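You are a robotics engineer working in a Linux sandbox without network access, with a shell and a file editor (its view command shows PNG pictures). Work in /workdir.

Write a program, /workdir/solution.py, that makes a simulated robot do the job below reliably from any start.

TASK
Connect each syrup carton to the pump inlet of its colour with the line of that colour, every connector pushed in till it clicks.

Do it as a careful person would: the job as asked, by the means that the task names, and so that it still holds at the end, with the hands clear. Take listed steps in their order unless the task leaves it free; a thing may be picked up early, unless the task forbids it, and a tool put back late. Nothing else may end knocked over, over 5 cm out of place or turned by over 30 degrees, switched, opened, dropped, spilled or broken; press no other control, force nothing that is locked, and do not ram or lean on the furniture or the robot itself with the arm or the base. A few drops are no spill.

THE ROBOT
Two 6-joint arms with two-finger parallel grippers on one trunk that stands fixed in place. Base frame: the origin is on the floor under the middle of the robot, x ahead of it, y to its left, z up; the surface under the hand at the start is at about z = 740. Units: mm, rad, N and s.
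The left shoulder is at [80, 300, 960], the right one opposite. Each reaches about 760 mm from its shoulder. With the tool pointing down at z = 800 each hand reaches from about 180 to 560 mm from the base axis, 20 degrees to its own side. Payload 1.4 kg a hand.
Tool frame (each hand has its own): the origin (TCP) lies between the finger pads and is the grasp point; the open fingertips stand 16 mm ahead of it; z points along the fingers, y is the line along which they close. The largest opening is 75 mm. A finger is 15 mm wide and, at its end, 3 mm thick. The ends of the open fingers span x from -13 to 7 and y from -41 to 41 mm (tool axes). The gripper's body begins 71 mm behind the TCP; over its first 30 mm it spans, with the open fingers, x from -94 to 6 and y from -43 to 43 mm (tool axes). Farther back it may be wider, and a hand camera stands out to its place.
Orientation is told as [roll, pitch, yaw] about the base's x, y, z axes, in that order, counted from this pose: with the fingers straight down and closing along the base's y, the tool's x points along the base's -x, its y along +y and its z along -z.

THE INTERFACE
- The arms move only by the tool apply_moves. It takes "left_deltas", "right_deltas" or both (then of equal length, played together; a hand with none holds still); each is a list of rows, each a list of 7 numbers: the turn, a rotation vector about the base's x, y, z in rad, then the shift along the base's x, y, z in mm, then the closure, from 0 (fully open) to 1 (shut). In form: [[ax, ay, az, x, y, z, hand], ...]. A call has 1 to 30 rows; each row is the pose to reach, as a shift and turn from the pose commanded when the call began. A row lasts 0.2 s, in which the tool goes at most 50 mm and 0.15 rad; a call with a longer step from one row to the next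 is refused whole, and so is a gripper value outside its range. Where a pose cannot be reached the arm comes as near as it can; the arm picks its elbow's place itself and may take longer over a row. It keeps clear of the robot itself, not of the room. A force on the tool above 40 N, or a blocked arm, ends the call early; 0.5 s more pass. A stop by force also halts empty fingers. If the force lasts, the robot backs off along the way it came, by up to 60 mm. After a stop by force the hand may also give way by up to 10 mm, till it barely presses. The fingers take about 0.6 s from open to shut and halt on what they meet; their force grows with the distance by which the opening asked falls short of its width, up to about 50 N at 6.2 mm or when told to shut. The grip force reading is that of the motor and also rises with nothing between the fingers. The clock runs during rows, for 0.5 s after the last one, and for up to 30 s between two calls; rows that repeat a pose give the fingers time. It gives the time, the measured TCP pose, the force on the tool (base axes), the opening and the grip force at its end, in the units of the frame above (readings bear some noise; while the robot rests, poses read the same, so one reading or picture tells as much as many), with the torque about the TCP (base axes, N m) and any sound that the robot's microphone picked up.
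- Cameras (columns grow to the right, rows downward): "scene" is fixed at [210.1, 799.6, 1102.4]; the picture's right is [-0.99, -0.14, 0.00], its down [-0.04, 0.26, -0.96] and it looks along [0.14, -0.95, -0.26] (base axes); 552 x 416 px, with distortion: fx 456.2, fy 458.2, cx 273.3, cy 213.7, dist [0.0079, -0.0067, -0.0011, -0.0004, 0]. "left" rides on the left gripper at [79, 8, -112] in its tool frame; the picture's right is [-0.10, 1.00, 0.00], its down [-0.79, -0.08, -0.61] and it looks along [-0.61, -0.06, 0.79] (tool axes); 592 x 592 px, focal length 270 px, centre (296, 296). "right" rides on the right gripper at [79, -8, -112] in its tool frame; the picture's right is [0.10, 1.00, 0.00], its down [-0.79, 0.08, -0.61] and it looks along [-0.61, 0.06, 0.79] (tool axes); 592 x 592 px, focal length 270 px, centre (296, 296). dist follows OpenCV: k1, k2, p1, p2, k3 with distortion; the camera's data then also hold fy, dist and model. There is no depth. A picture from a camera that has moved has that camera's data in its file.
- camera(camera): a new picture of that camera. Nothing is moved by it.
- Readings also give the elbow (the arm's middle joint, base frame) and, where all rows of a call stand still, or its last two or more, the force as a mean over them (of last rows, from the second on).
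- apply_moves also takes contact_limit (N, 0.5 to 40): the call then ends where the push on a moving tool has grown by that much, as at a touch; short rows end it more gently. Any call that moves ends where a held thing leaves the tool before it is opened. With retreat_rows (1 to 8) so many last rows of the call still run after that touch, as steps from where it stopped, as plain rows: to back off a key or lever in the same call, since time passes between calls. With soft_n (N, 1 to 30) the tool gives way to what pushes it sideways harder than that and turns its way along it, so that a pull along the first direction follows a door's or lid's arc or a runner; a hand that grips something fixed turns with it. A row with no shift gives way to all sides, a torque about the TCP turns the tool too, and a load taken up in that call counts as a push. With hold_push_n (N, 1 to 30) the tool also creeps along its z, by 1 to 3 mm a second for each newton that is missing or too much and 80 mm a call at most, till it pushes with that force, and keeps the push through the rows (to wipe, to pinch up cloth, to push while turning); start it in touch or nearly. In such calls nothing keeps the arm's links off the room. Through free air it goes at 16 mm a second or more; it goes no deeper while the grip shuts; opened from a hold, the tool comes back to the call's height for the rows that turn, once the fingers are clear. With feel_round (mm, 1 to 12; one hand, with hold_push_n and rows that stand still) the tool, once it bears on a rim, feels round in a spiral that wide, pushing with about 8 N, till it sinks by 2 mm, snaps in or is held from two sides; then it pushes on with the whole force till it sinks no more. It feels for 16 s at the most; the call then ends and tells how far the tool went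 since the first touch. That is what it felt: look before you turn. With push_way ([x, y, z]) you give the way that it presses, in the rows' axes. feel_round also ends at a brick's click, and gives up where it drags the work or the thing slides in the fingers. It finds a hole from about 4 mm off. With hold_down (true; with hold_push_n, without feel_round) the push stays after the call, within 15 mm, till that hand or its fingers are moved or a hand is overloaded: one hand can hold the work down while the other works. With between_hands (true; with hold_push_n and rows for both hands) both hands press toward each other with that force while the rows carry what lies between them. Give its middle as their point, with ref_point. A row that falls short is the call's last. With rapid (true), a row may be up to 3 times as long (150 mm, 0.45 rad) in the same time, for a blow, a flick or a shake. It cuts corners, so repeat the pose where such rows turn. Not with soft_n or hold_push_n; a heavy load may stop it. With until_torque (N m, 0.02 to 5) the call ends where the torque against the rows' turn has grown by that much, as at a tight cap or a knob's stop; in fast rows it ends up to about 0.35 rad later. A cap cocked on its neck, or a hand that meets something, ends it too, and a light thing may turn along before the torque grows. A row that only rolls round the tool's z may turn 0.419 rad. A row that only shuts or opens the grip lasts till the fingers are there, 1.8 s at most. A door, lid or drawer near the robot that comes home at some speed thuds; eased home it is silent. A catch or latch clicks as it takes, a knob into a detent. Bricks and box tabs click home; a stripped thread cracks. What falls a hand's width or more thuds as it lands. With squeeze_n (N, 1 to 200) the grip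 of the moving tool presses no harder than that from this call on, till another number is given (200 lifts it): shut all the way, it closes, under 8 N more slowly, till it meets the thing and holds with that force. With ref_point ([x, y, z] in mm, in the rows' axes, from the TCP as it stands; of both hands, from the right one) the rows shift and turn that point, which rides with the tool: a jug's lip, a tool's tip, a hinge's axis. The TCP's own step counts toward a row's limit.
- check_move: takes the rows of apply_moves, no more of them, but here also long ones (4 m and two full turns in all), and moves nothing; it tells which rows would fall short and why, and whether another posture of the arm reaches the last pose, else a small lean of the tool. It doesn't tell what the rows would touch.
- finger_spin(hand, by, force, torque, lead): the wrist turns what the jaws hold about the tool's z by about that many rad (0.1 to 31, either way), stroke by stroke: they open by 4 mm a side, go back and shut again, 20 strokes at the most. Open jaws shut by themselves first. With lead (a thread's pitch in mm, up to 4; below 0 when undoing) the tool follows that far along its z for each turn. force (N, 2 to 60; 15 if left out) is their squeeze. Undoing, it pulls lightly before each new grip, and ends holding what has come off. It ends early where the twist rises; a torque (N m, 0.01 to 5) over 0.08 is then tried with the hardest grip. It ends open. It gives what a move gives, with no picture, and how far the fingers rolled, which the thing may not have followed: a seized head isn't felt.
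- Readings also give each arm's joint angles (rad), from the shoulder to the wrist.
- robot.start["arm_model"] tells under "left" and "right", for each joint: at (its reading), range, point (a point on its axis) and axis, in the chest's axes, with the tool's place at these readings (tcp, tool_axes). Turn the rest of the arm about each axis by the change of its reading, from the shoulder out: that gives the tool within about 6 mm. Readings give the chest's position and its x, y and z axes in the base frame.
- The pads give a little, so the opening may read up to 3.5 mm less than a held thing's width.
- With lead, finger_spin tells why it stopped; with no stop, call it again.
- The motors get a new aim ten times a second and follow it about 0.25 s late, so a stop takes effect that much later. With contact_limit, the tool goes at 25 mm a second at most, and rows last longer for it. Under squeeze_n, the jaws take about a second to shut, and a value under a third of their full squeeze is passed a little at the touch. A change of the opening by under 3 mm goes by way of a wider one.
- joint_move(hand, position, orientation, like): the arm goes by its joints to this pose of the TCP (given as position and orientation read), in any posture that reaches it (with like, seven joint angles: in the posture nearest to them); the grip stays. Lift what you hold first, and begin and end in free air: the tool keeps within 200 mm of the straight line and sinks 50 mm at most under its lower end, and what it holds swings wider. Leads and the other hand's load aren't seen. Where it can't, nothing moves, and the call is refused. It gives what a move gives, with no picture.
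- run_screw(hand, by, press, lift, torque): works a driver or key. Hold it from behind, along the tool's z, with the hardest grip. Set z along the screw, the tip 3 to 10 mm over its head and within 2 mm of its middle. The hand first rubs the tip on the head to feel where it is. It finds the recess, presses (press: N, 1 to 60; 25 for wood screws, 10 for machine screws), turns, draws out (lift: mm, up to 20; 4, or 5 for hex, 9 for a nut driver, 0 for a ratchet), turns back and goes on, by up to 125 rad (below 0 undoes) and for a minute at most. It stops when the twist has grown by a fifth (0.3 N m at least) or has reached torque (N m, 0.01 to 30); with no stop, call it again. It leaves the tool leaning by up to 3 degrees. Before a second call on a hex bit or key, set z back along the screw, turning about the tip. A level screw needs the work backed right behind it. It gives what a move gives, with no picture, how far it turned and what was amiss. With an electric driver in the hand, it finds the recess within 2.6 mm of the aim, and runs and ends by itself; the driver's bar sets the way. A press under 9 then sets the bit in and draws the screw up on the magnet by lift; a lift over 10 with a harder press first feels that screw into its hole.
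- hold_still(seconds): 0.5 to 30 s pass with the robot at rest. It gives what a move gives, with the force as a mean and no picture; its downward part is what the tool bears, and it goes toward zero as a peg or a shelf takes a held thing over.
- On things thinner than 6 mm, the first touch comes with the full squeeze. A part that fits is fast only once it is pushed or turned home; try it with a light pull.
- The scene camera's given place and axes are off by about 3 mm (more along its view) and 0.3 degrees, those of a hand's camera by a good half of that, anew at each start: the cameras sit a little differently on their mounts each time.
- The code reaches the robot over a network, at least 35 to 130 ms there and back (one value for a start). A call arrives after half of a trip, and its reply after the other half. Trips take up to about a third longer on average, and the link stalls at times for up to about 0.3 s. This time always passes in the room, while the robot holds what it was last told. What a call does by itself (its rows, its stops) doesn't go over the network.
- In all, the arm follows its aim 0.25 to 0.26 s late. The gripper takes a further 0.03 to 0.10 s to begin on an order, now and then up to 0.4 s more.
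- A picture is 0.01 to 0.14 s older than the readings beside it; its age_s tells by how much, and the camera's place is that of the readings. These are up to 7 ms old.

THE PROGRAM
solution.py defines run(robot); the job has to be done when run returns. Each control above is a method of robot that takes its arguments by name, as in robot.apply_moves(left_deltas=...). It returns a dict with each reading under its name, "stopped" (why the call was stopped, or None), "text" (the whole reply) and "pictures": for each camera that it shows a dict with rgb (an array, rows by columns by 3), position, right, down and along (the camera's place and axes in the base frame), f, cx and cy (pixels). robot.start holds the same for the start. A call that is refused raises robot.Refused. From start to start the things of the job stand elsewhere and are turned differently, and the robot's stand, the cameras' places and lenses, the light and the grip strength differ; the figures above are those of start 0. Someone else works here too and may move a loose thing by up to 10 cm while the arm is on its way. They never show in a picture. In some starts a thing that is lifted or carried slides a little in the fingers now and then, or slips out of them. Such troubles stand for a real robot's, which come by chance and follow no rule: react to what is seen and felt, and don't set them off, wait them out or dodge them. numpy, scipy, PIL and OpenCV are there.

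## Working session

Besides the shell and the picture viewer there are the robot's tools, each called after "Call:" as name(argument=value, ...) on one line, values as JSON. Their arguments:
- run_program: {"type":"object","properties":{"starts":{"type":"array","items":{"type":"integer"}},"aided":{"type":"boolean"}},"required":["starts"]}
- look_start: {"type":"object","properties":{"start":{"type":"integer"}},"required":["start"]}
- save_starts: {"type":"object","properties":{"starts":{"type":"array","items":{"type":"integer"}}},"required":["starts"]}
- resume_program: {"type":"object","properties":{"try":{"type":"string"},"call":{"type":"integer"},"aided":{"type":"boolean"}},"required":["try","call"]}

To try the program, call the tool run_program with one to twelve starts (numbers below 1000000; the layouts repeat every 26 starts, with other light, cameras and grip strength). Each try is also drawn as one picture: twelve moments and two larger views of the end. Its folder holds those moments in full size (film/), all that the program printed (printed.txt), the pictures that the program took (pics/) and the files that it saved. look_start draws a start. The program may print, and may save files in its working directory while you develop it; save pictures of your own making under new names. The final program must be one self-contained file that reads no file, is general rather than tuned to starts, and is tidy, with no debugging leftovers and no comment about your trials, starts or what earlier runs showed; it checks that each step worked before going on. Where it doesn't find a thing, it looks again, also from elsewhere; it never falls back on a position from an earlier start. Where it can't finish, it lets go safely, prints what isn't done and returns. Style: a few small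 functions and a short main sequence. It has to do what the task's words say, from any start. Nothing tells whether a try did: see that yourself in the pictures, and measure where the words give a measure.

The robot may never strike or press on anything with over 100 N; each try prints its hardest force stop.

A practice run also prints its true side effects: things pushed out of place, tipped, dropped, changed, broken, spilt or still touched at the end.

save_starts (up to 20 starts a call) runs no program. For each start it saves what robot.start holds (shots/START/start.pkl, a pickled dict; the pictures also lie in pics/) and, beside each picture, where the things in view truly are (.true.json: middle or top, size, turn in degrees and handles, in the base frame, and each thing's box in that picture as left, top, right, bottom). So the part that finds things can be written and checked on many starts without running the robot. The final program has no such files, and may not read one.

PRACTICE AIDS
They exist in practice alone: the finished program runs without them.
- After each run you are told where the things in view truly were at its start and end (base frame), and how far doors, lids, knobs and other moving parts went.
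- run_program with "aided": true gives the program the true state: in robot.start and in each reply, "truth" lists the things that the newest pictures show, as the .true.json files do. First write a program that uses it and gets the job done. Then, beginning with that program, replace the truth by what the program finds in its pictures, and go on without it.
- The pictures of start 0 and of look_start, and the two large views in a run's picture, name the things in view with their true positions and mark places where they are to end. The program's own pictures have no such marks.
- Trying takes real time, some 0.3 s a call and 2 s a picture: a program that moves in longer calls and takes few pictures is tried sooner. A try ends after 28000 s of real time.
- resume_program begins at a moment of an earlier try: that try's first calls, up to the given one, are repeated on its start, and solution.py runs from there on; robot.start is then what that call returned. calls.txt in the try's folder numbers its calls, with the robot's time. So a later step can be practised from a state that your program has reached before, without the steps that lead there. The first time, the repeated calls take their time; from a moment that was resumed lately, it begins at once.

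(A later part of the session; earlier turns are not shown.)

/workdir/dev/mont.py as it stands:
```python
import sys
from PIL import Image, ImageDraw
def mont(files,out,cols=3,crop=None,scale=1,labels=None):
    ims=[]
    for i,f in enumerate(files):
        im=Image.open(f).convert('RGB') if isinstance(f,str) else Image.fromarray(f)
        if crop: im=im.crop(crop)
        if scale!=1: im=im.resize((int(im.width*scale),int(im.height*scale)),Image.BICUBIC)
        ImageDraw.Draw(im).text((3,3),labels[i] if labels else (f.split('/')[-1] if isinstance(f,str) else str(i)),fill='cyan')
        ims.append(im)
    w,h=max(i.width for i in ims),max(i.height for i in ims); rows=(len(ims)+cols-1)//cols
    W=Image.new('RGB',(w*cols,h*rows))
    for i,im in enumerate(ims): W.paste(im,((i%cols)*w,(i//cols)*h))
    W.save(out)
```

View /workdir/v/a.png

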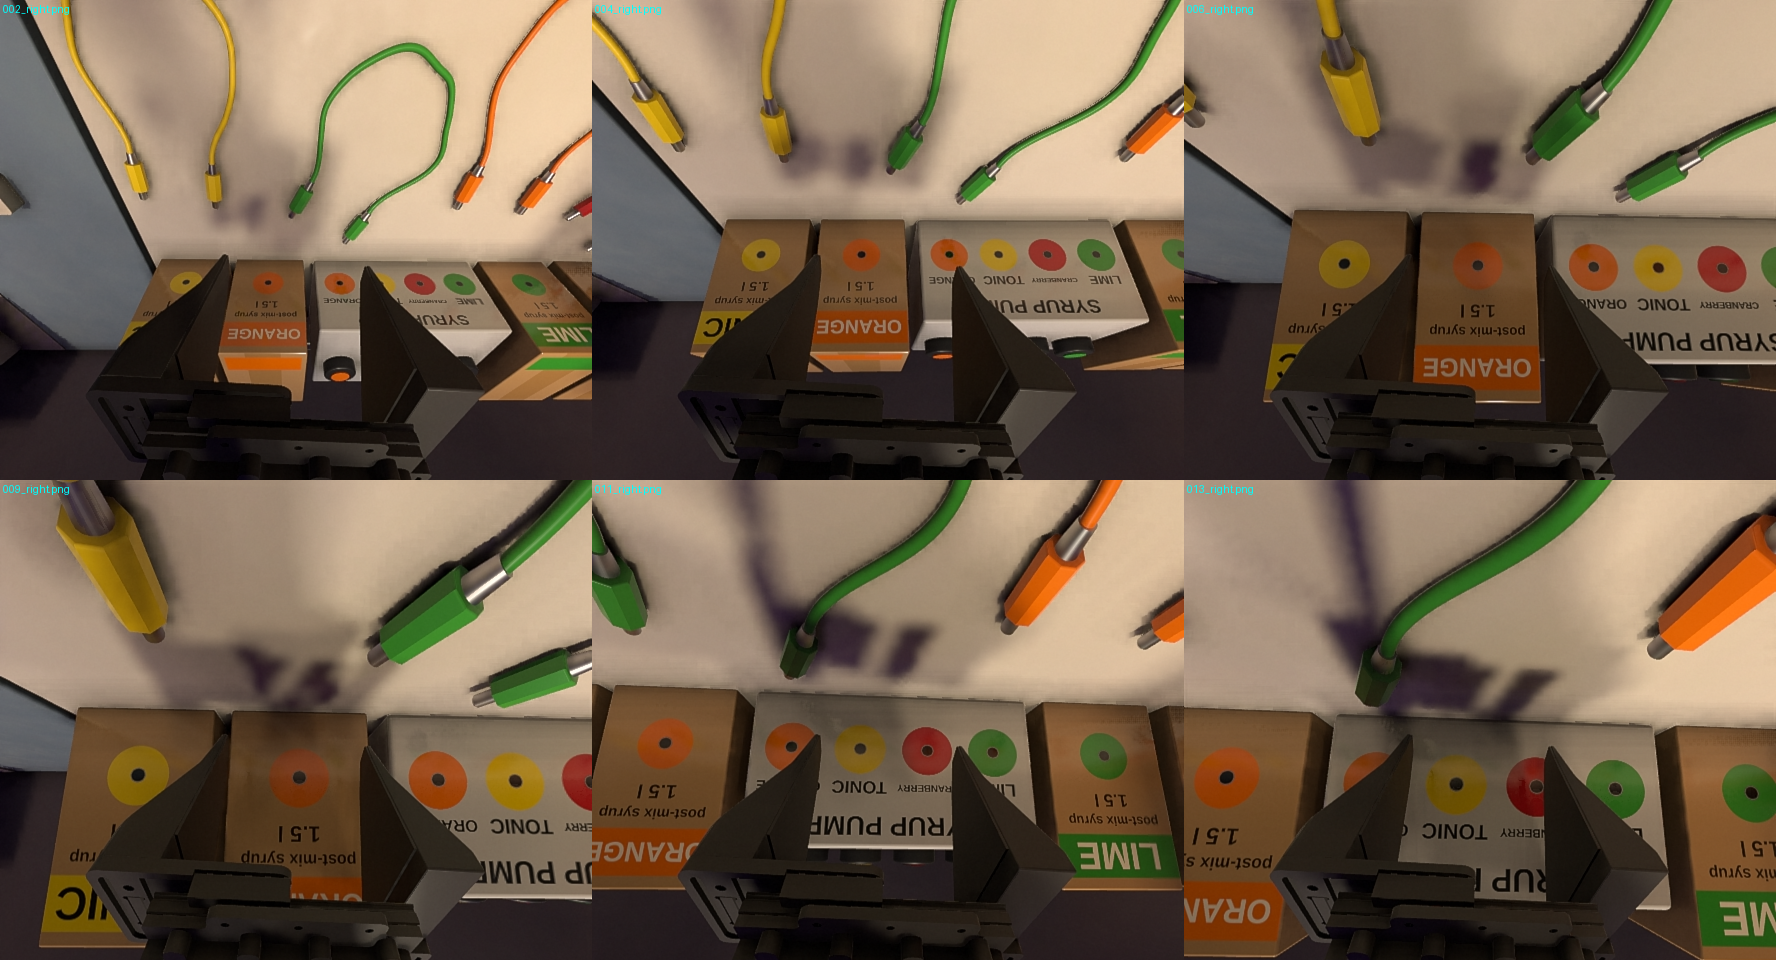

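```bash
cd /workdir; cat >> dev/mont.py <<'E'
def zoom(f,box,k,out=None,grid=20):
    im=(Image.open(f).convert('RGB') if isinstance(f,str) else Image.fromarray(f)).crop(box)
    im=im.resize((im.width*k,im.height*k),Image.BICUBIC); d=ImageDraw.Draw(im)
    if grid:
      for x in range(-(-box[0]//grid)*grid,box[2],grid):
        X=(x-box[0]+.5)*k; d.line([X,0,X,8],fill='cyan'); d.text((X+2,8),str(x),fill='cyan')
      for y in range(-(-box[1]//grid)*grid,box[3],grid):
        Y=(y-box[1]+.5)*k; d.line([0,Y,8,Y],fill='cyan'); d.text((10,Y-5),str(y),fill='cyan')
    if out: im.save(out)
    return im
E
python3 -c "
import sys,glob; sys.path.insert(0,'dev')
from mont import *
zoom('runs/003_start0/pics/009_right.png',(30,0,592,400),3,'v/a.png')"
```

```text
(no output)
```

View /workdir/v/a.png

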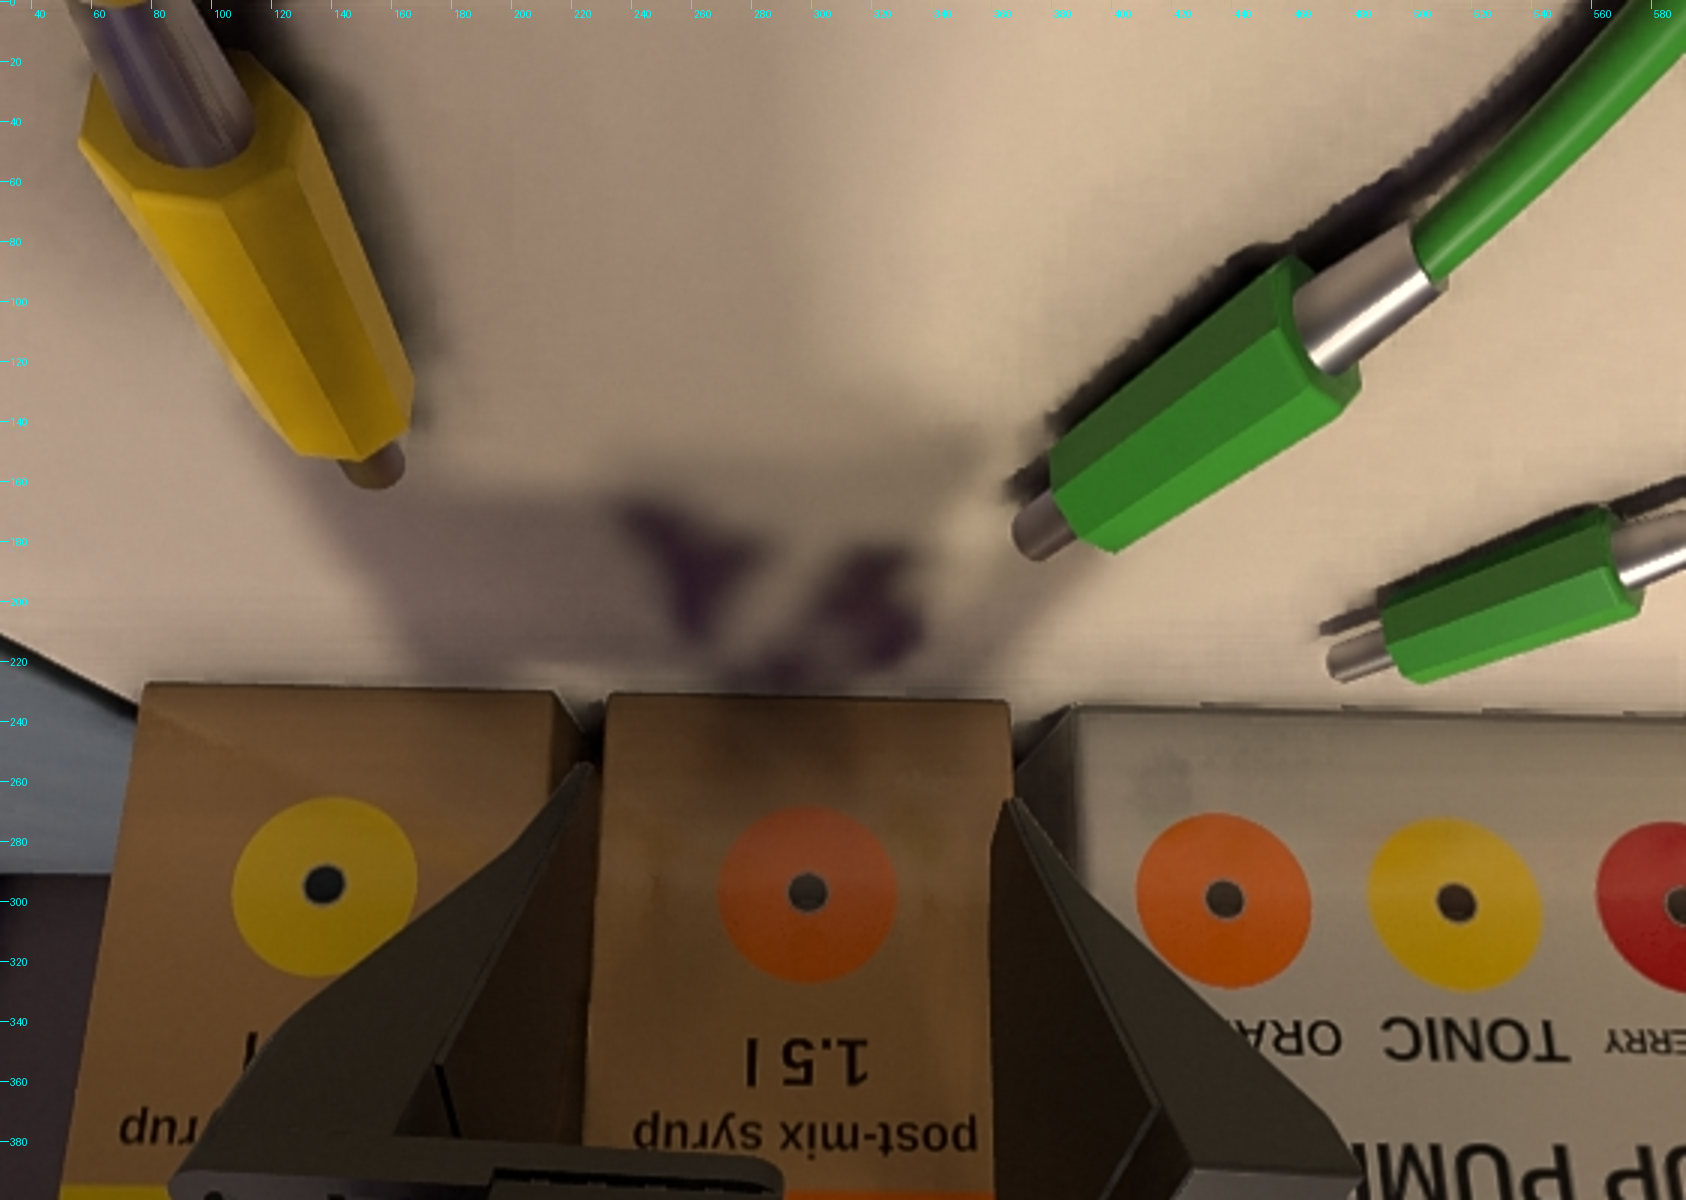

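```bash
cd /workdir; python3 -c "
import sys,glob; sys.path.insert(0,'dev')
from mont import *
a=zoom('runs/003_start0/pics/004_right.png',(80,200,592,390),3)
b=zoom('runs/003_start0/pics/011_right.png',(0,190,592,420),3)
W=Image.new('RGB',(b.width,a.height+b.height)); W.paste(a,(0,0)); W.paste(b,(0,a.height)); W.save('v/a.png'); print(a.size)"
```

```text
(1536, 570)
```

View /workdir/v/a.png

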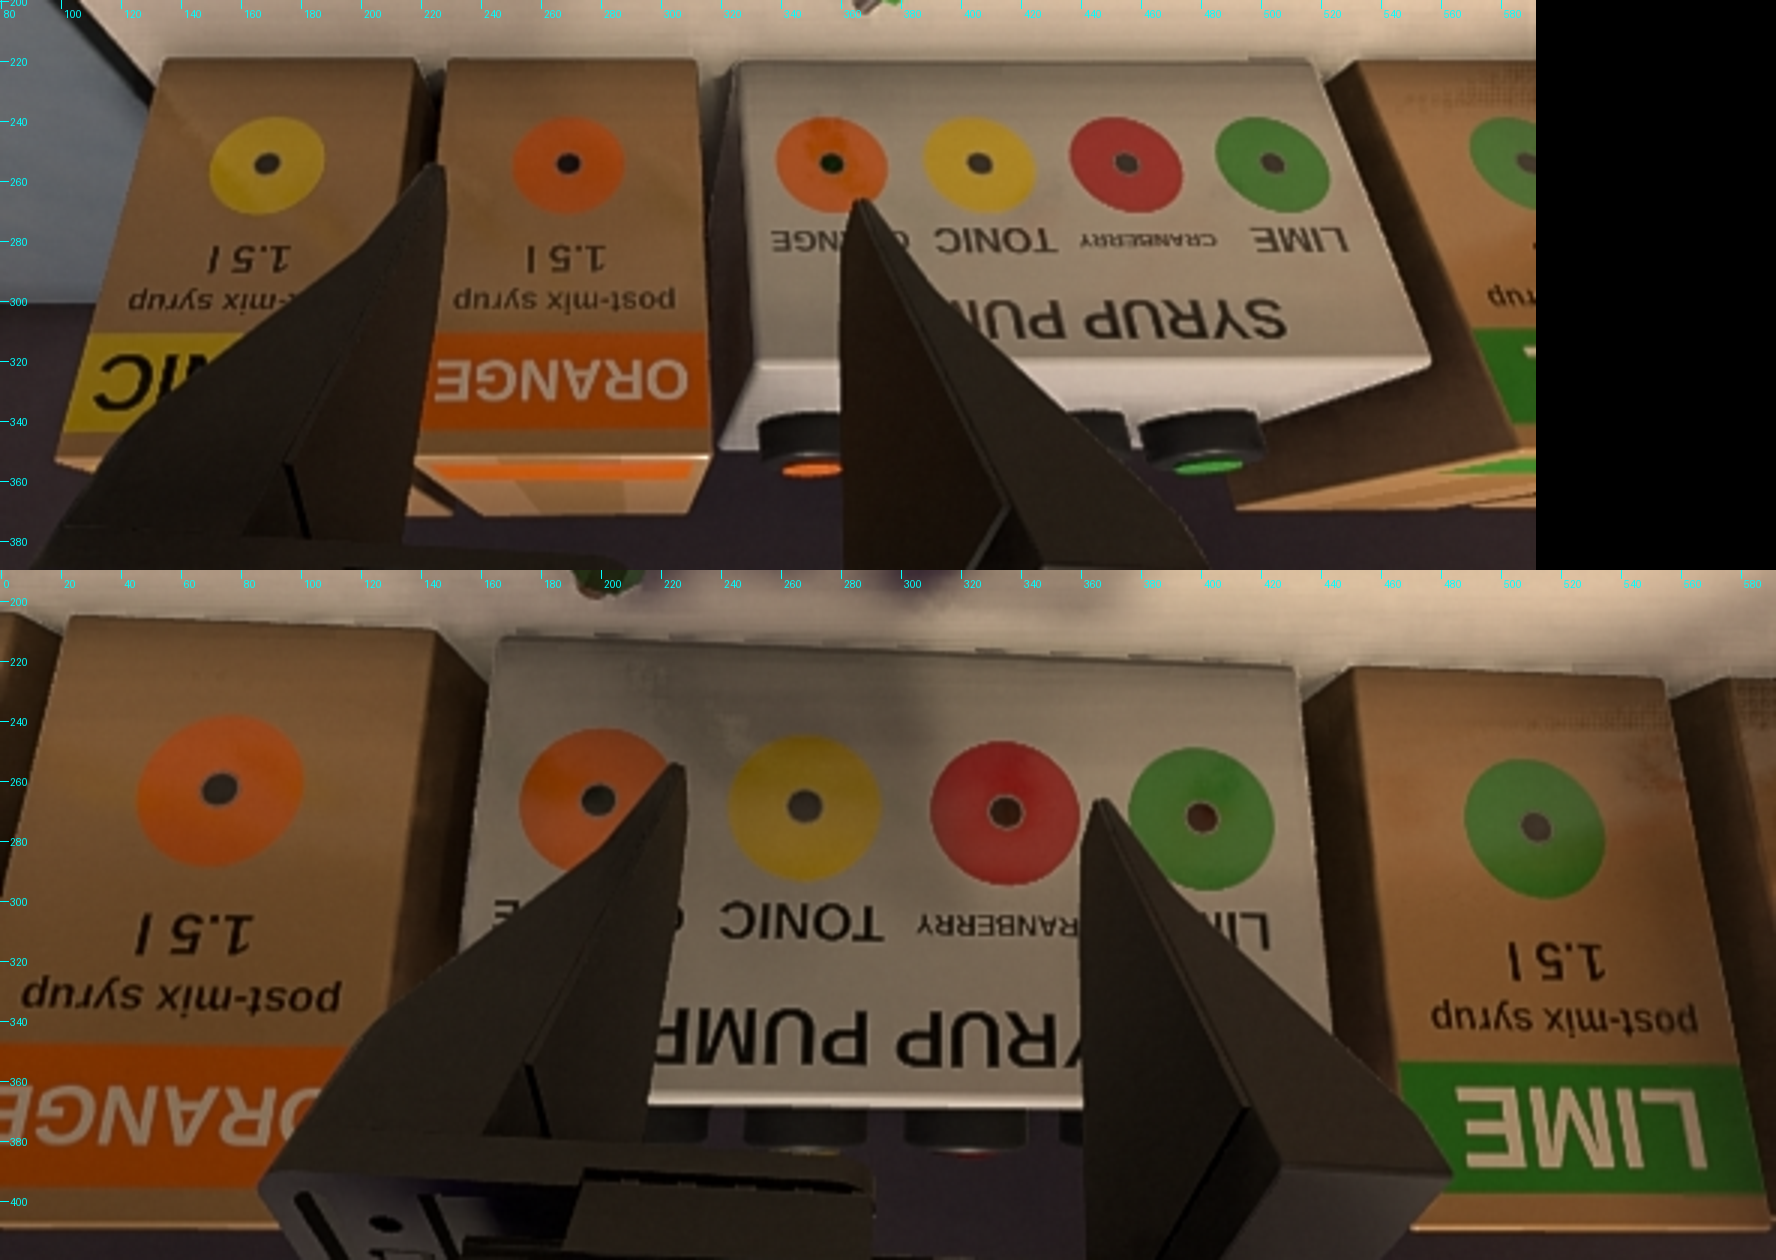

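```bash
cd /workdir; cat > dev/ba0.py <<'E'
import json,numpy as np,pickle
from scipy.optimize import least_squares
from scipy.spatial.transform import Rotation as Rot
def Z(o,pts,dy=0): return {k:(o[0]+v[0]/3-.5,o[1]+(v[1]-dy)/3-.5) for k,v in pts.items()}
obs={4:Z((80,200),dict(tBL=(164,58),tBR=(416,58),oBL=(447,58),oBR=(697,59),lBL=(1357,61),tTL=(54,462),oTR=(713,457),oTRb=(688,515),lTL=(1518,450),lTLb=(1237,510),ht=(267,163),ho=(568,163),p0=(831,163),p1=(979,163),p2=(1126,163),p3=(1272,163),pBL=(736,61),pBR=(1312,62),pTR=(1431,363))),
11:Z((0,190),dict(oBL=(70,615),oBR=(436,630),lBL=(1351,667),lBR=(1665,678),lTL=(1411,1230),lTR=(1772,1229),ho=(219,789),p0=(598,800),p1=(804,806),p2=(1006,812),p3=(1202,818),hl=(1535,828),pBL=(498,637),pBR=(1296,667)),570),
9:Z((30,0),dict(tBL=(146,682),tBR=(553,691),oBL=(608,693),oBR=(1009,701),pBL=(1075,706),ht=(324,886),ho=(808,892),p0=(1224,899),p1=(1456,903)))}
def model(g):
    hz,pz,px,py,sp,pw,ph=g
    M=dict(tBL=(482,-365,740),tBR=(482,-265,740),oBL=(482,-253,740),oBR=(482,-153,740),lBL=(482,113,740),lBR=(482,213,740),tTL=(482,-365,900),oTR=(482,-153,900),oTRb=(622,-153,900),lTL=(482,113,900),lTR=(482,213,900),lTLb=(622,113,900),ht=(482,-315,hz),ho=(482,-203,hz),hl=(482,163,hz),pBL=(px,py-pw/2,740),pBR=(px,py+pw/2,740),pTR=(px,py+pw/2,ph))
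    for i in range(4): M[f'p{i}']=(px,py+(i-1.5)*sp,pz)
    return M
cams={k:json.load(open(f'runs/003_start0/pics/{k:03d}_right.json')) for k in obs}
def res(x):
    M=model(x[:7]); r=[]
    for i,(k,o) in enumerate(obs.items()):
        c=cams[k]; A=np.array([c['right'],c['down'],c['along']]).T
        d=x[7+6*i:13+6*i]; A=Rot.from_rotvec(d[:3]).as_matrix()@A; C=np.array(c['position'])+d[3:]
        for n,uv in o.items():
            q=(np.array(M[n])-C)@A; r+=list(q[:2]/q[2]*c['f']+295.5-uv)
    return np.array(r)
s=least_squares(res,np.r_[790,790,482,-20,58,240,870,np.zeros(18)])
print(np.round(s.x[:7],1),np.sqrt(np.mean(s.fun**2)))
for i,k in enumerate(obs):
    d=s.x[7+6*i:13+6*i]; c=cams[k]; A=np.array([c['right'],c['down'],c['along']]).T
    Rt=np.array([[.1,1,0],[-.79,.08,-.61],[-.61,.06,.79]]); 
    tcp_c=Rt@np.array([-79,8,112.]); dR=Rot.from_rotvec(d[:3]).as_matrix()
    print(k,'rot deg',np.round(np.degrees(d[:3]),2),'cam',np.round(d[3:],1),'tcp',np.round(d[3:]+(dR-np.eye(3))@A@tcp_c,1))
    if k==9:
        A=dR@A; C=np.array(c['position'])+d[3:]
        def onx(u,v,x=482): 
            r=A@np.array([(30+u/3-.5-295.5)/270.1,(v/3-.5-295.5)/270.1,1]); return np.round(C+r*(x-C[0])/r[0],1)
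        print(onx(719,892),onx(897,892),onx(810,806),onx(806,983),onx(789,892),onx(828,892))
        print(onx(1137,890),onx(1311,908),onx(1218,813),onx(1231,989))
        def onz(u,v,z): 
            r=A@np.array([(30+u/3-.5-295.5)/270.1,(v/3-.5-295.5)/270.1,1]); return np.round(C+r*(z-C[2])/r[2],1)
        print('body top edges',onz(1085,540,757),onz(1305,385,757),onz(1113,553,757),onz(1342,414,757))
        print('tip',onz(1030,535,748.5),onz(1430,255,748.5))
E
python3 dev/ba0.py
```

```text
[789.3 788.5 483.7 -19.5  56.6 234.3 868.1] 0.5650597723661944
4 rot deg [ 2.71  3.4  -3.38] cam [-3.6 -0.8 -0.2] tcp [-6.6 -5.7 -7.4]
11 rot deg [ 2.19  2.71 -2.32] cam [-0.1 -5.2 -5.3] tcp [ -1.1  -9.5 -11.3]
9 rot deg [ 3.46  4.81 -2.49] cam [-0.3  1.   3.8] tcp [-2.5 -3.1 -7.2]
[ 482.  -223.5  789.5] [ 482.  -181.9  788.7] [ 482.  -202.5  768.1] [ 482.  -203.   810.3] [ 482.  -207.2  789.2] [ 482.  -198.1  789. ]
[ 482.  -125.2  787.2] [482.  -84.3 790.8] [ 482.  -104.1  767.9] [ 482.  -105.2  810.1]
body top edges [ 395.3 -167.4  757. ] [ 368.7 -153.6  757. ] [ 398.1 -162.4  757. ] [ 372.4 -147.1  757. ]
tip [ 406.2 -171.4  748.5] [ 361.3 -144.7  748.5]
```

```bash
cd /workdir; cat > dev/kin.py <<'E'
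import numpy as np
from scipy.spatial.transform import Rotation as Rot
DOWN=np.diag([-1.,1,-1])
def rpy(o): return Rot.from_euler('xyz',o).as_matrix()@DOWN
def rv(R): return Rot.from_matrix(R).as_rotvec()
def ex(v): return Rot.from_rotvec(v).as_matrix()
J6=[0,1,3,4,5,6]
class Kin:
    def __init__(s,start,side):
        m=start['arm_model'][side]; s.o=np.array(start['chest position'])
        s.at=np.array(m['at'])[J6]; s.pt=np.array(m['point'])[J6]+s.o; s.ax=np.array(m['axis'])[J6]; s.ax/=np.linalg.norm(s.ax,axis=1)[:,None]
        s.tcp=np.array(m['tcp'])+s.o; s.R=Rot.from_matrix(np.array(m['tool_axes']).T).as_matrix()
    def fk(s,q):
        R,t=np.eye(3),np.zeros(3); P=[];A=[]
        for a,p,d in zip(s.ax,s.pt,q-s.at):
            P.append(R@p+t);A.append(R@a); r=ex(a*d); t=t+R@(p-r@p); R=R@r
        p=R@s.tcp+t; A=np.array(A);P=np.array(P)
        return p,R@s.R,np.vstack([np.cross(A,p-P).T,A.T])
    def ik(s,p,R,q):
        for _ in range(20):
            a,B,J=s.fk(q); q=q+np.linalg.solve(J,np.r_[p-a,rv(R@B.T)])
        return q
E
cat > dev/t1.py <<'E'
import sys,pickle; sys.path.insert(0,'dev')
from kin import *
np.set_printoptions(precision=2,suppress=True,linewidth=200)
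st=pickle.load(open('shots/0/start.pkl','rb')); K=Kin(st,'right')
L=[d for t,d in pickle.load(open('runs/003_start0/log.pkl','rb')) if not t.endswith('*')]
cmd=[([330,-170,960],-.3),([350,-170,900],-.6),([400,-200,830],-.75),([440,-200,800],-.8),([400,-20,830],-.75),([440,-20,800],-.8)]
p=np.array([440,-20,800.])
for ax in (1,2):
  for d in [1]*6+[-1]*8: p=p.copy(); p[ax]+=d; cmd.append((p,-.8))
q0=K.at
for d,(p,pt) in zip(L,cmd):
    q=np.array(d['right_joint angles'])[J6]; a,B,J=K.fk(q); qc=K.ik(np.array(p),rpy([0,pt,0]),q)
    print(a-d['right_position'],'dq',np.round(1000*(q-q0)),'lag',np.round(1000*(qc-q)),'tau',J.T@np.r_[np.array(d['right_contact_force'])/1000,d['right_ft_torque']]); q0=q
E
python3 dev/t1.py
```

```text
[-0.23  0.08  0.08] dq [  -7. -140.  417. -472.  118.   -4.] lag [ -9. -25.  20. -67.  26. -15.] tau [ 0.58 -0.62 -2.26 -1.49 -0.45  0.27]
[0.13 0.02 0.44] dq [  31. -110.  415. -615.  153.   -9.] lag [ 11. -15.  18. -33.  21. -15.] tau [-0.4  -0.45 -2.12 -1.39  0.12  0.15]
[ 0.14 -0.01  0.16] dq [-122.  199.  194. -591.    5. -154.] lag [ -9.  17.  15. -40. -15. -18.] tau [ 0.46 -0.91 -0.87 -0.32 -0.11  0.12]
[0.03 0.08 0.31] dq [ -42.  215.  -44. -212.  -15.  -47.] lag [ -5.  20. -15. -30. -13. -11.] tau [0.18 0.16 1.49 0.82 0.03 0.06]
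[ 0.24 -0.44  0.03] dq [ 485.  115. -429.  465.  254.  398.] lag [  5.  19. -20.  33.  22.  26.] tau [-1.13  0.45  2.59  1.61  0.51 -0.37]
[-0.29 -0.06 -0.08] dq [ -54.  147.  -47. -121.    6.  -42.] lag [ -1.  17. -27. -11.  12. -12.] tau [ 0.13  0.57  2.42  1.46  0.07 -0.16]
[-0.24 -0.09 -0.05] dq [ 0.  1. -7. -5.  0. -2.] lag [  1.  18. -24.  -3.  13.  -8.] tau [-0.12  0.24  1.96  1.19  0.16 -0.12]
[-0.14 -0.49 -0.15] dq [0. 0. 0. 0. 0. 0.] lag [  3.  20. -28.  -1.  14.  -7.] tau [-0.94  0.52  2.35  1.38  0.42 -0.2 ]
[0.04 0.1  0.31] dq [ 2.  0. -9.  0.  0.  2.] lag [  3.  22. -23.   2.  15.  -7.] tau [-0.69  0.24  2.3   1.38  0.38 -0.24]
[-0.17  0.17  0.58] dq [ 2.  2. -7.  2.  0.  0.] lag [  2.  22. -19.   3.  16.  -5.] tau [-0.85  0.42  2.21  1.29  0.36 -0.18]
[-0.34 -0.15 -0.52] dq [ 1.  2. -2.  0.  0.  0.] lag [  3.  22. -21.   5.  17.  -4.] tau [-0.61  0.37  2.2   1.28  0.27 -0.19]
[0.14 0.17 0.18] dq [ 0.  0. -7.  0.  0.  0.] lag [  5.  24. -18.   8.  18.  -2.] tau [-0.62  0.54  2.66  1.53  0.33 -0.25]
[0.14 0.17 0.18] dq [0. 0. 0. 0. 0. 0.] lag [  3.  22. -14.   5.  17.  -4.] tau [-1.18  0.45  2.36  1.36  0.49 -0.24]
[-0.06  0.27  0.08] dq [0. 0. 0. 0. 0. 0.] lag [  1.  20. -10.   3.  16.  -5.] tau [-0.47 -0.45  1.35  0.9   0.31 -0.18]
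[-0.28  0.09 -0.02] dq [-1.  0.  0.  0.  0.  0.] lag [ 1. 18. -7.  0. 15. -7.] tau [-0.33  0.19  1.69  1.    0.19 -0.13]
[-0.28  0.09 -0.02] dq [0. 0. 0. 0. 0. 0.] lag [-1. 16. -3. -3. 14. -9.] tau [-0.49 -0.46  0.69  0.51  0.23 -0.12]
[-0.01 -0.36 -0.02] dq [-2.  0.  0.  0.  0. -2.] lag [-1. 14.  1. -5. 13. -8.] tau [ 0.14 -1.24 -0.52 -0.1   0.03  0.01]
[0.19 0.43 0.1 ] dq [ 0.  0.  0. -2.  0.  0.] lag [ -3.  12.   5.  -6.  12. -10.] tau [ 0.37 -0.66 -0.51 -0.2  -0.14  0.06]
[0.27 0.39 0.25] dq [0. 0. 0. 0. 1. 0.] lag [ -4.  10.   9.  -9.  10. -12.] tau [ 0.18 -0.66 -0.36 -0.1  -0.06  0.05]
[ 0.   -0.38 -0.26] dq [-2.  0.  2.  0.  0.  0.] lag [ -4.   8.  11. -11.   9. -13.] tau [ 0.31 -0.76 -1.43 -0.77 -0.2   0.15]
[ 0.2  -0.48 -0.16] dq [0. 0. 0. 0. 0. 0.] lag [ -4.   5.  10.  -8.   9. -13.] tau [ 0.67 -0.59 -1.11 -0.59 -0.33  0.15]
[ 0.3  -0.48 -0.16] dq [0. 0. 0. 0. 0. 0.] lag [ -4.   3.   9.  -5.   9. -13.] tau [ 0.52 -0.9  -1.29 -0.66 -0.24  0.15]
[ 0.3  -0.48 -0.16] dq [0. 0. 0. 0. 0. 0.] lag [ -4.   0.   9.  -1.   9. -13.] tau [ 0.13 -0.63 -1.12 -0.62 -0.15  0.14]
[ 0.4  -0.38 -0.06] dq [0. 0. 0. 0. 0. 0.] lag [ -4.  -2.   8.   2.   9. -13.] tau [ 0.31 -0.08 -0.74 -0.45 -0.23  0.12]
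[-0.19 -0.27 -0.28] dq [0. 0. 0. 2. 0. 0.] lag [ -4.  -5.   7.   3.   9. -13.] tau [ 0.23 -0.43 -0.88 -0.51 -0.21  0.15]
[-0.07  0.14  0.42] dq [ 0. -2.  0.  0.  0.  0.] lag [ -4.  -5.   6.   6.   9. -13.] tau [ 0.36  0.36 -0.25 -0.28 -0.29  0.18]
[-0.07  0.24  0.52] dq [0. 0. 0. 0. 0. 0.] lag [ -4.  -3.   7.   3.   9. -13.] tau [-0.18  0.04 -0.52 -0.4  -0.1   0.15]
[0.23 0.63 0.85] dq [ 0.  0.  0. -2.  0.  0.] lag [ -4.  -0.   8.   2.   9. -13.] tau [ 0.16  0.01 -0.44 -0.31 -0.17  0.13]
[-0.53 -0.1  -0.56] dq [0. 2. 2. 0. 0. 0.] lag [ -4.   0.   7.  -1.   9. -13.] tau [ 0.74 -0.96 -1.16 -0.58 -0.28  0.18]
[-0.43 -0.   -0.46] dq [0. 0. 0. 0. 0. 0.] lag [ -4.   3.   7.  -5.   9. -13.] tau [ 0.6  -1.07 -1.35 -0.65 -0.22  0.16]
[ 0.03 -0.46 -0.06] dq [-2.  0.  0.  0.  0.  0.] lag [ -2.   5.   8.  -8.   9. -13.] tau [ 0.68 -0.95 -1.3  -0.63 -0.26  0.17]
[ 0.13 -0.46  0.14] dq [0. 0. 0. 0. 0. 0.] lag [ -2.   8.   9. -11.   9. -13.] tau [ 0.57 -0.89 -1.11 -0.52 -0.19  0.12]
[ 0.13 -0.26  0.34] dq [0. 0. 0. 0. 0. 0.] lag [ -2.  10.   9. -15.   9. -13.] tau [ 0.52 -1.2  -0.81 -0.26 -0.1   0.06]
[-0.41 -0.69 -0.14] dq [ 0.  0.  2. -2.  0.  0.] lag [ -2.  13.   8. -16.   9. -13.] tau [ 0.76 -0.94 -0.54 -0.12 -0.18  0.04]
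```

```bash
cd /workdir; cat > dev/base1.py <<'E'
import pickle, time
import numpy as np, cv2
from scipy.spatial.transform import Rotation as Rot
np.set_printoptions(precision=1,suppress=True,linewidth=200)
DOWN=np.diag([-1.,1,-1])
def rpy(o): return Rot.from_euler('xyz',o).as_matrix()@DOWN
def to_rpy(R): return Rot.from_matrix(R@DOWN).as_euler('xyz')
def rv(R): return Rot.from_matrix(R).as_rotvec()
def ex(v): return Rot.from_rotvec(v).as_matrix()
J6=[0,1,3,4,5,6]
class Kin:
    def __init__(s,start,side):
        m=start['arm_model'][side]; s.o=np.array(start['chest position'])
        s.at=np.array(m['at'])[J6]; s.pt=np.array(m['point'])[J6]+s.o; s.ax=np.array(m['axis'])[J6]; s.ax/=np.linalg.norm(s.ax,axis=1)[:,None]
        s.tcp=np.array(m['tcp'])+s.o; s.R=Rot.from_matrix(np.array(m['tool_axes']).T).as_matrix()
    def fk(s,q):
        R,t=np.eye(3),np.zeros(3); P=[];A=[]
        for a,p,d in zip(s.ax,s.pt,q-s.at):
            P.append(R@p+t);A.append(R@a); r=ex(a*d); t=t+R@(p-r@p); R=R@r
        p=R@s.tcp+t; A=np.array(A);P=np.array(P)
        return p,R@s.R,np.vstack([np.cross(A,p-P).T,A.T])
    def ik(s,p,R,q):
        for _ in range(20):
            a,B,J=s.fk(q); q=q+np.linalg.solve(J,np.r_[p-a,rv(R@B.T)])
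        return q
LOG=[]
class Rec:
    def __init__(s,robot): s.robot=robot; s.start=robot.start; s.Refused=robot.Refused; s.n=0; LOG.append((0,'start',{},{k:v for k,v in robot.start.items() if k!='pictures'}))
    def __getattr__(s,name):
        def call(**kw):
            s.n+=1
            r=getattr(s.robot,name)(**kw)
            LOG.append((s.n,name,kw,{k:v for k,v in r.items() if k!='pictures'})); return r
        return call
def dump(): pickle.dump(LOG,open('log.pkl','wb'))
class Arm:
    def __init__(s,robot,side):
        s.robot,s.side=robot,side; s.r=robot.start; s.grip=0.; s.K=Kin(robot.start,side)
        s.cp,s.cR=s.p.copy(),s.R.copy()
    @property
    def p(s): return np.array(s.r[s.side+'_position'])
    @property
    def R(s): return rpy(s.r[s.side+'_orientation'])
    @property
    def q(s): return np.array(s.r[s.side+'_joint angles'])[J6]
    def rows(s,dp,dr,speed=40,hold=1):
        n=int(max(1,np.ceil(np.linalg.norm(dp)/speed),np.ceil(np.linalg.norm(dr)/0.13)))
        return [[*map(float,np.array(dr)*min(1,k/n)),*map(float,np.array(dp)*min(1,k/n)),s.grip] for k in range(1,n+1+hold)]
    def step(s,dp,dr=(0,0,0),speed=40,hold=1,tag='step',**kw):
        s.r=s.robot.apply_moves(**{s.side+'_deltas':s.rows(dp,dr,speed,hold)},**kw)
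        s.cp=s.cp+dp; s.cR=ex(dr)@s.cR; s.say(tag)
    def path(s,poses,tag='path',**kw):
        s.r=s.robot.apply_moves(**{s.side+'_deltas':[[*map(float,rv(R@s.cR.T)),*map(float,p-s.cp),s.grip] for p,R in poses]},**kw)
        s.cp,s.cR=poses[-1]; s.say(tag)
    def say(s,tag):
        lag=s.K.ik(s.cp,s.cR,s.q)-s.K.ik(s.p,s.R,s.q)
        print(f"{s.robot.n} {tag} t={s.r['t']:.1f} p={s.p} err={s.p-s.cp} lag={np.round(1000*lag)} F={s.r[s.side+'_contact_force']} op={s.r[s.side+'_opening']} stop={s.r['stopped']}")
    def to(s,p,o,**kw): s.step(np.array(p)-s.cp,rv(rpy(o)@s.cR.T),**kw)
    def jm(s,p,o):
        s.r=s.robot.joint_move(hand=s.side,position=list(map(float,p)),orientation=list(map(float,o)))
        s.cp,s.cR=np.array(p,float),rpy(o); s.say('jm')
    def look(s): return s.robot.camera(camera=s.side)['pictures'][s.side]
E
cat dev/base1.py > solution.py; cat >> solution.py <<'E'
def run(robot):
    robot=Rec(robot)
    A={'right':Arm(robot,'right'),'left':Arm(robot,'left')}
    rng=np.random.default_rng(int(abs(A['right'].p[1])*10))
    for side,g in (('left',1),('right',-1)):
        A[side].jm([300,g*400,1000],[0,-0.3,0])
    for side,g in (('right',-1),('left',1)):
        a=A[side]
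        for x,y,z,pt,yaw in [(330,250,960,-.35,0),(340,30,960,-.35,0),(350,-50,880,-.65,0),(350,120,880,-.65,0),(350,280,880,-.65,0),(390,300,815,-.78,0),(390,250,815,-.78,.45),(390,200,815,-.78,-.45),(400,100,815,-.78,0),(350,50,810,-.78,-.4),(370,0,810,-.78,.4),(400,-90,815,-.78,0)]:
            a.to([x,g*y,z],[0,pt,g*yaw]); a.look()
            if yaw==0 and z<850:
                qc=a.K.ik(a.cp,a.cR,a.q)
                amp=np.array([20,35,40,70,40,35])*1e-3*np.array([1,1,-1,1,1,1])
                seq=[1,1,-.8,-.8,.65,.65,-.5,-.5,.4,.4,-.3,-.3,.2,.2,-.1,-.1,0,0]
                a.path([a.K.fk(qc+amp*k)[:2] for k in seq],tag='dither')
        a.to([350,g*100,950],[0,-.5,0]); a.to([300,g*400,1000],[0,-0.3,0])
    dump()
E
```

```text
(no output)
```

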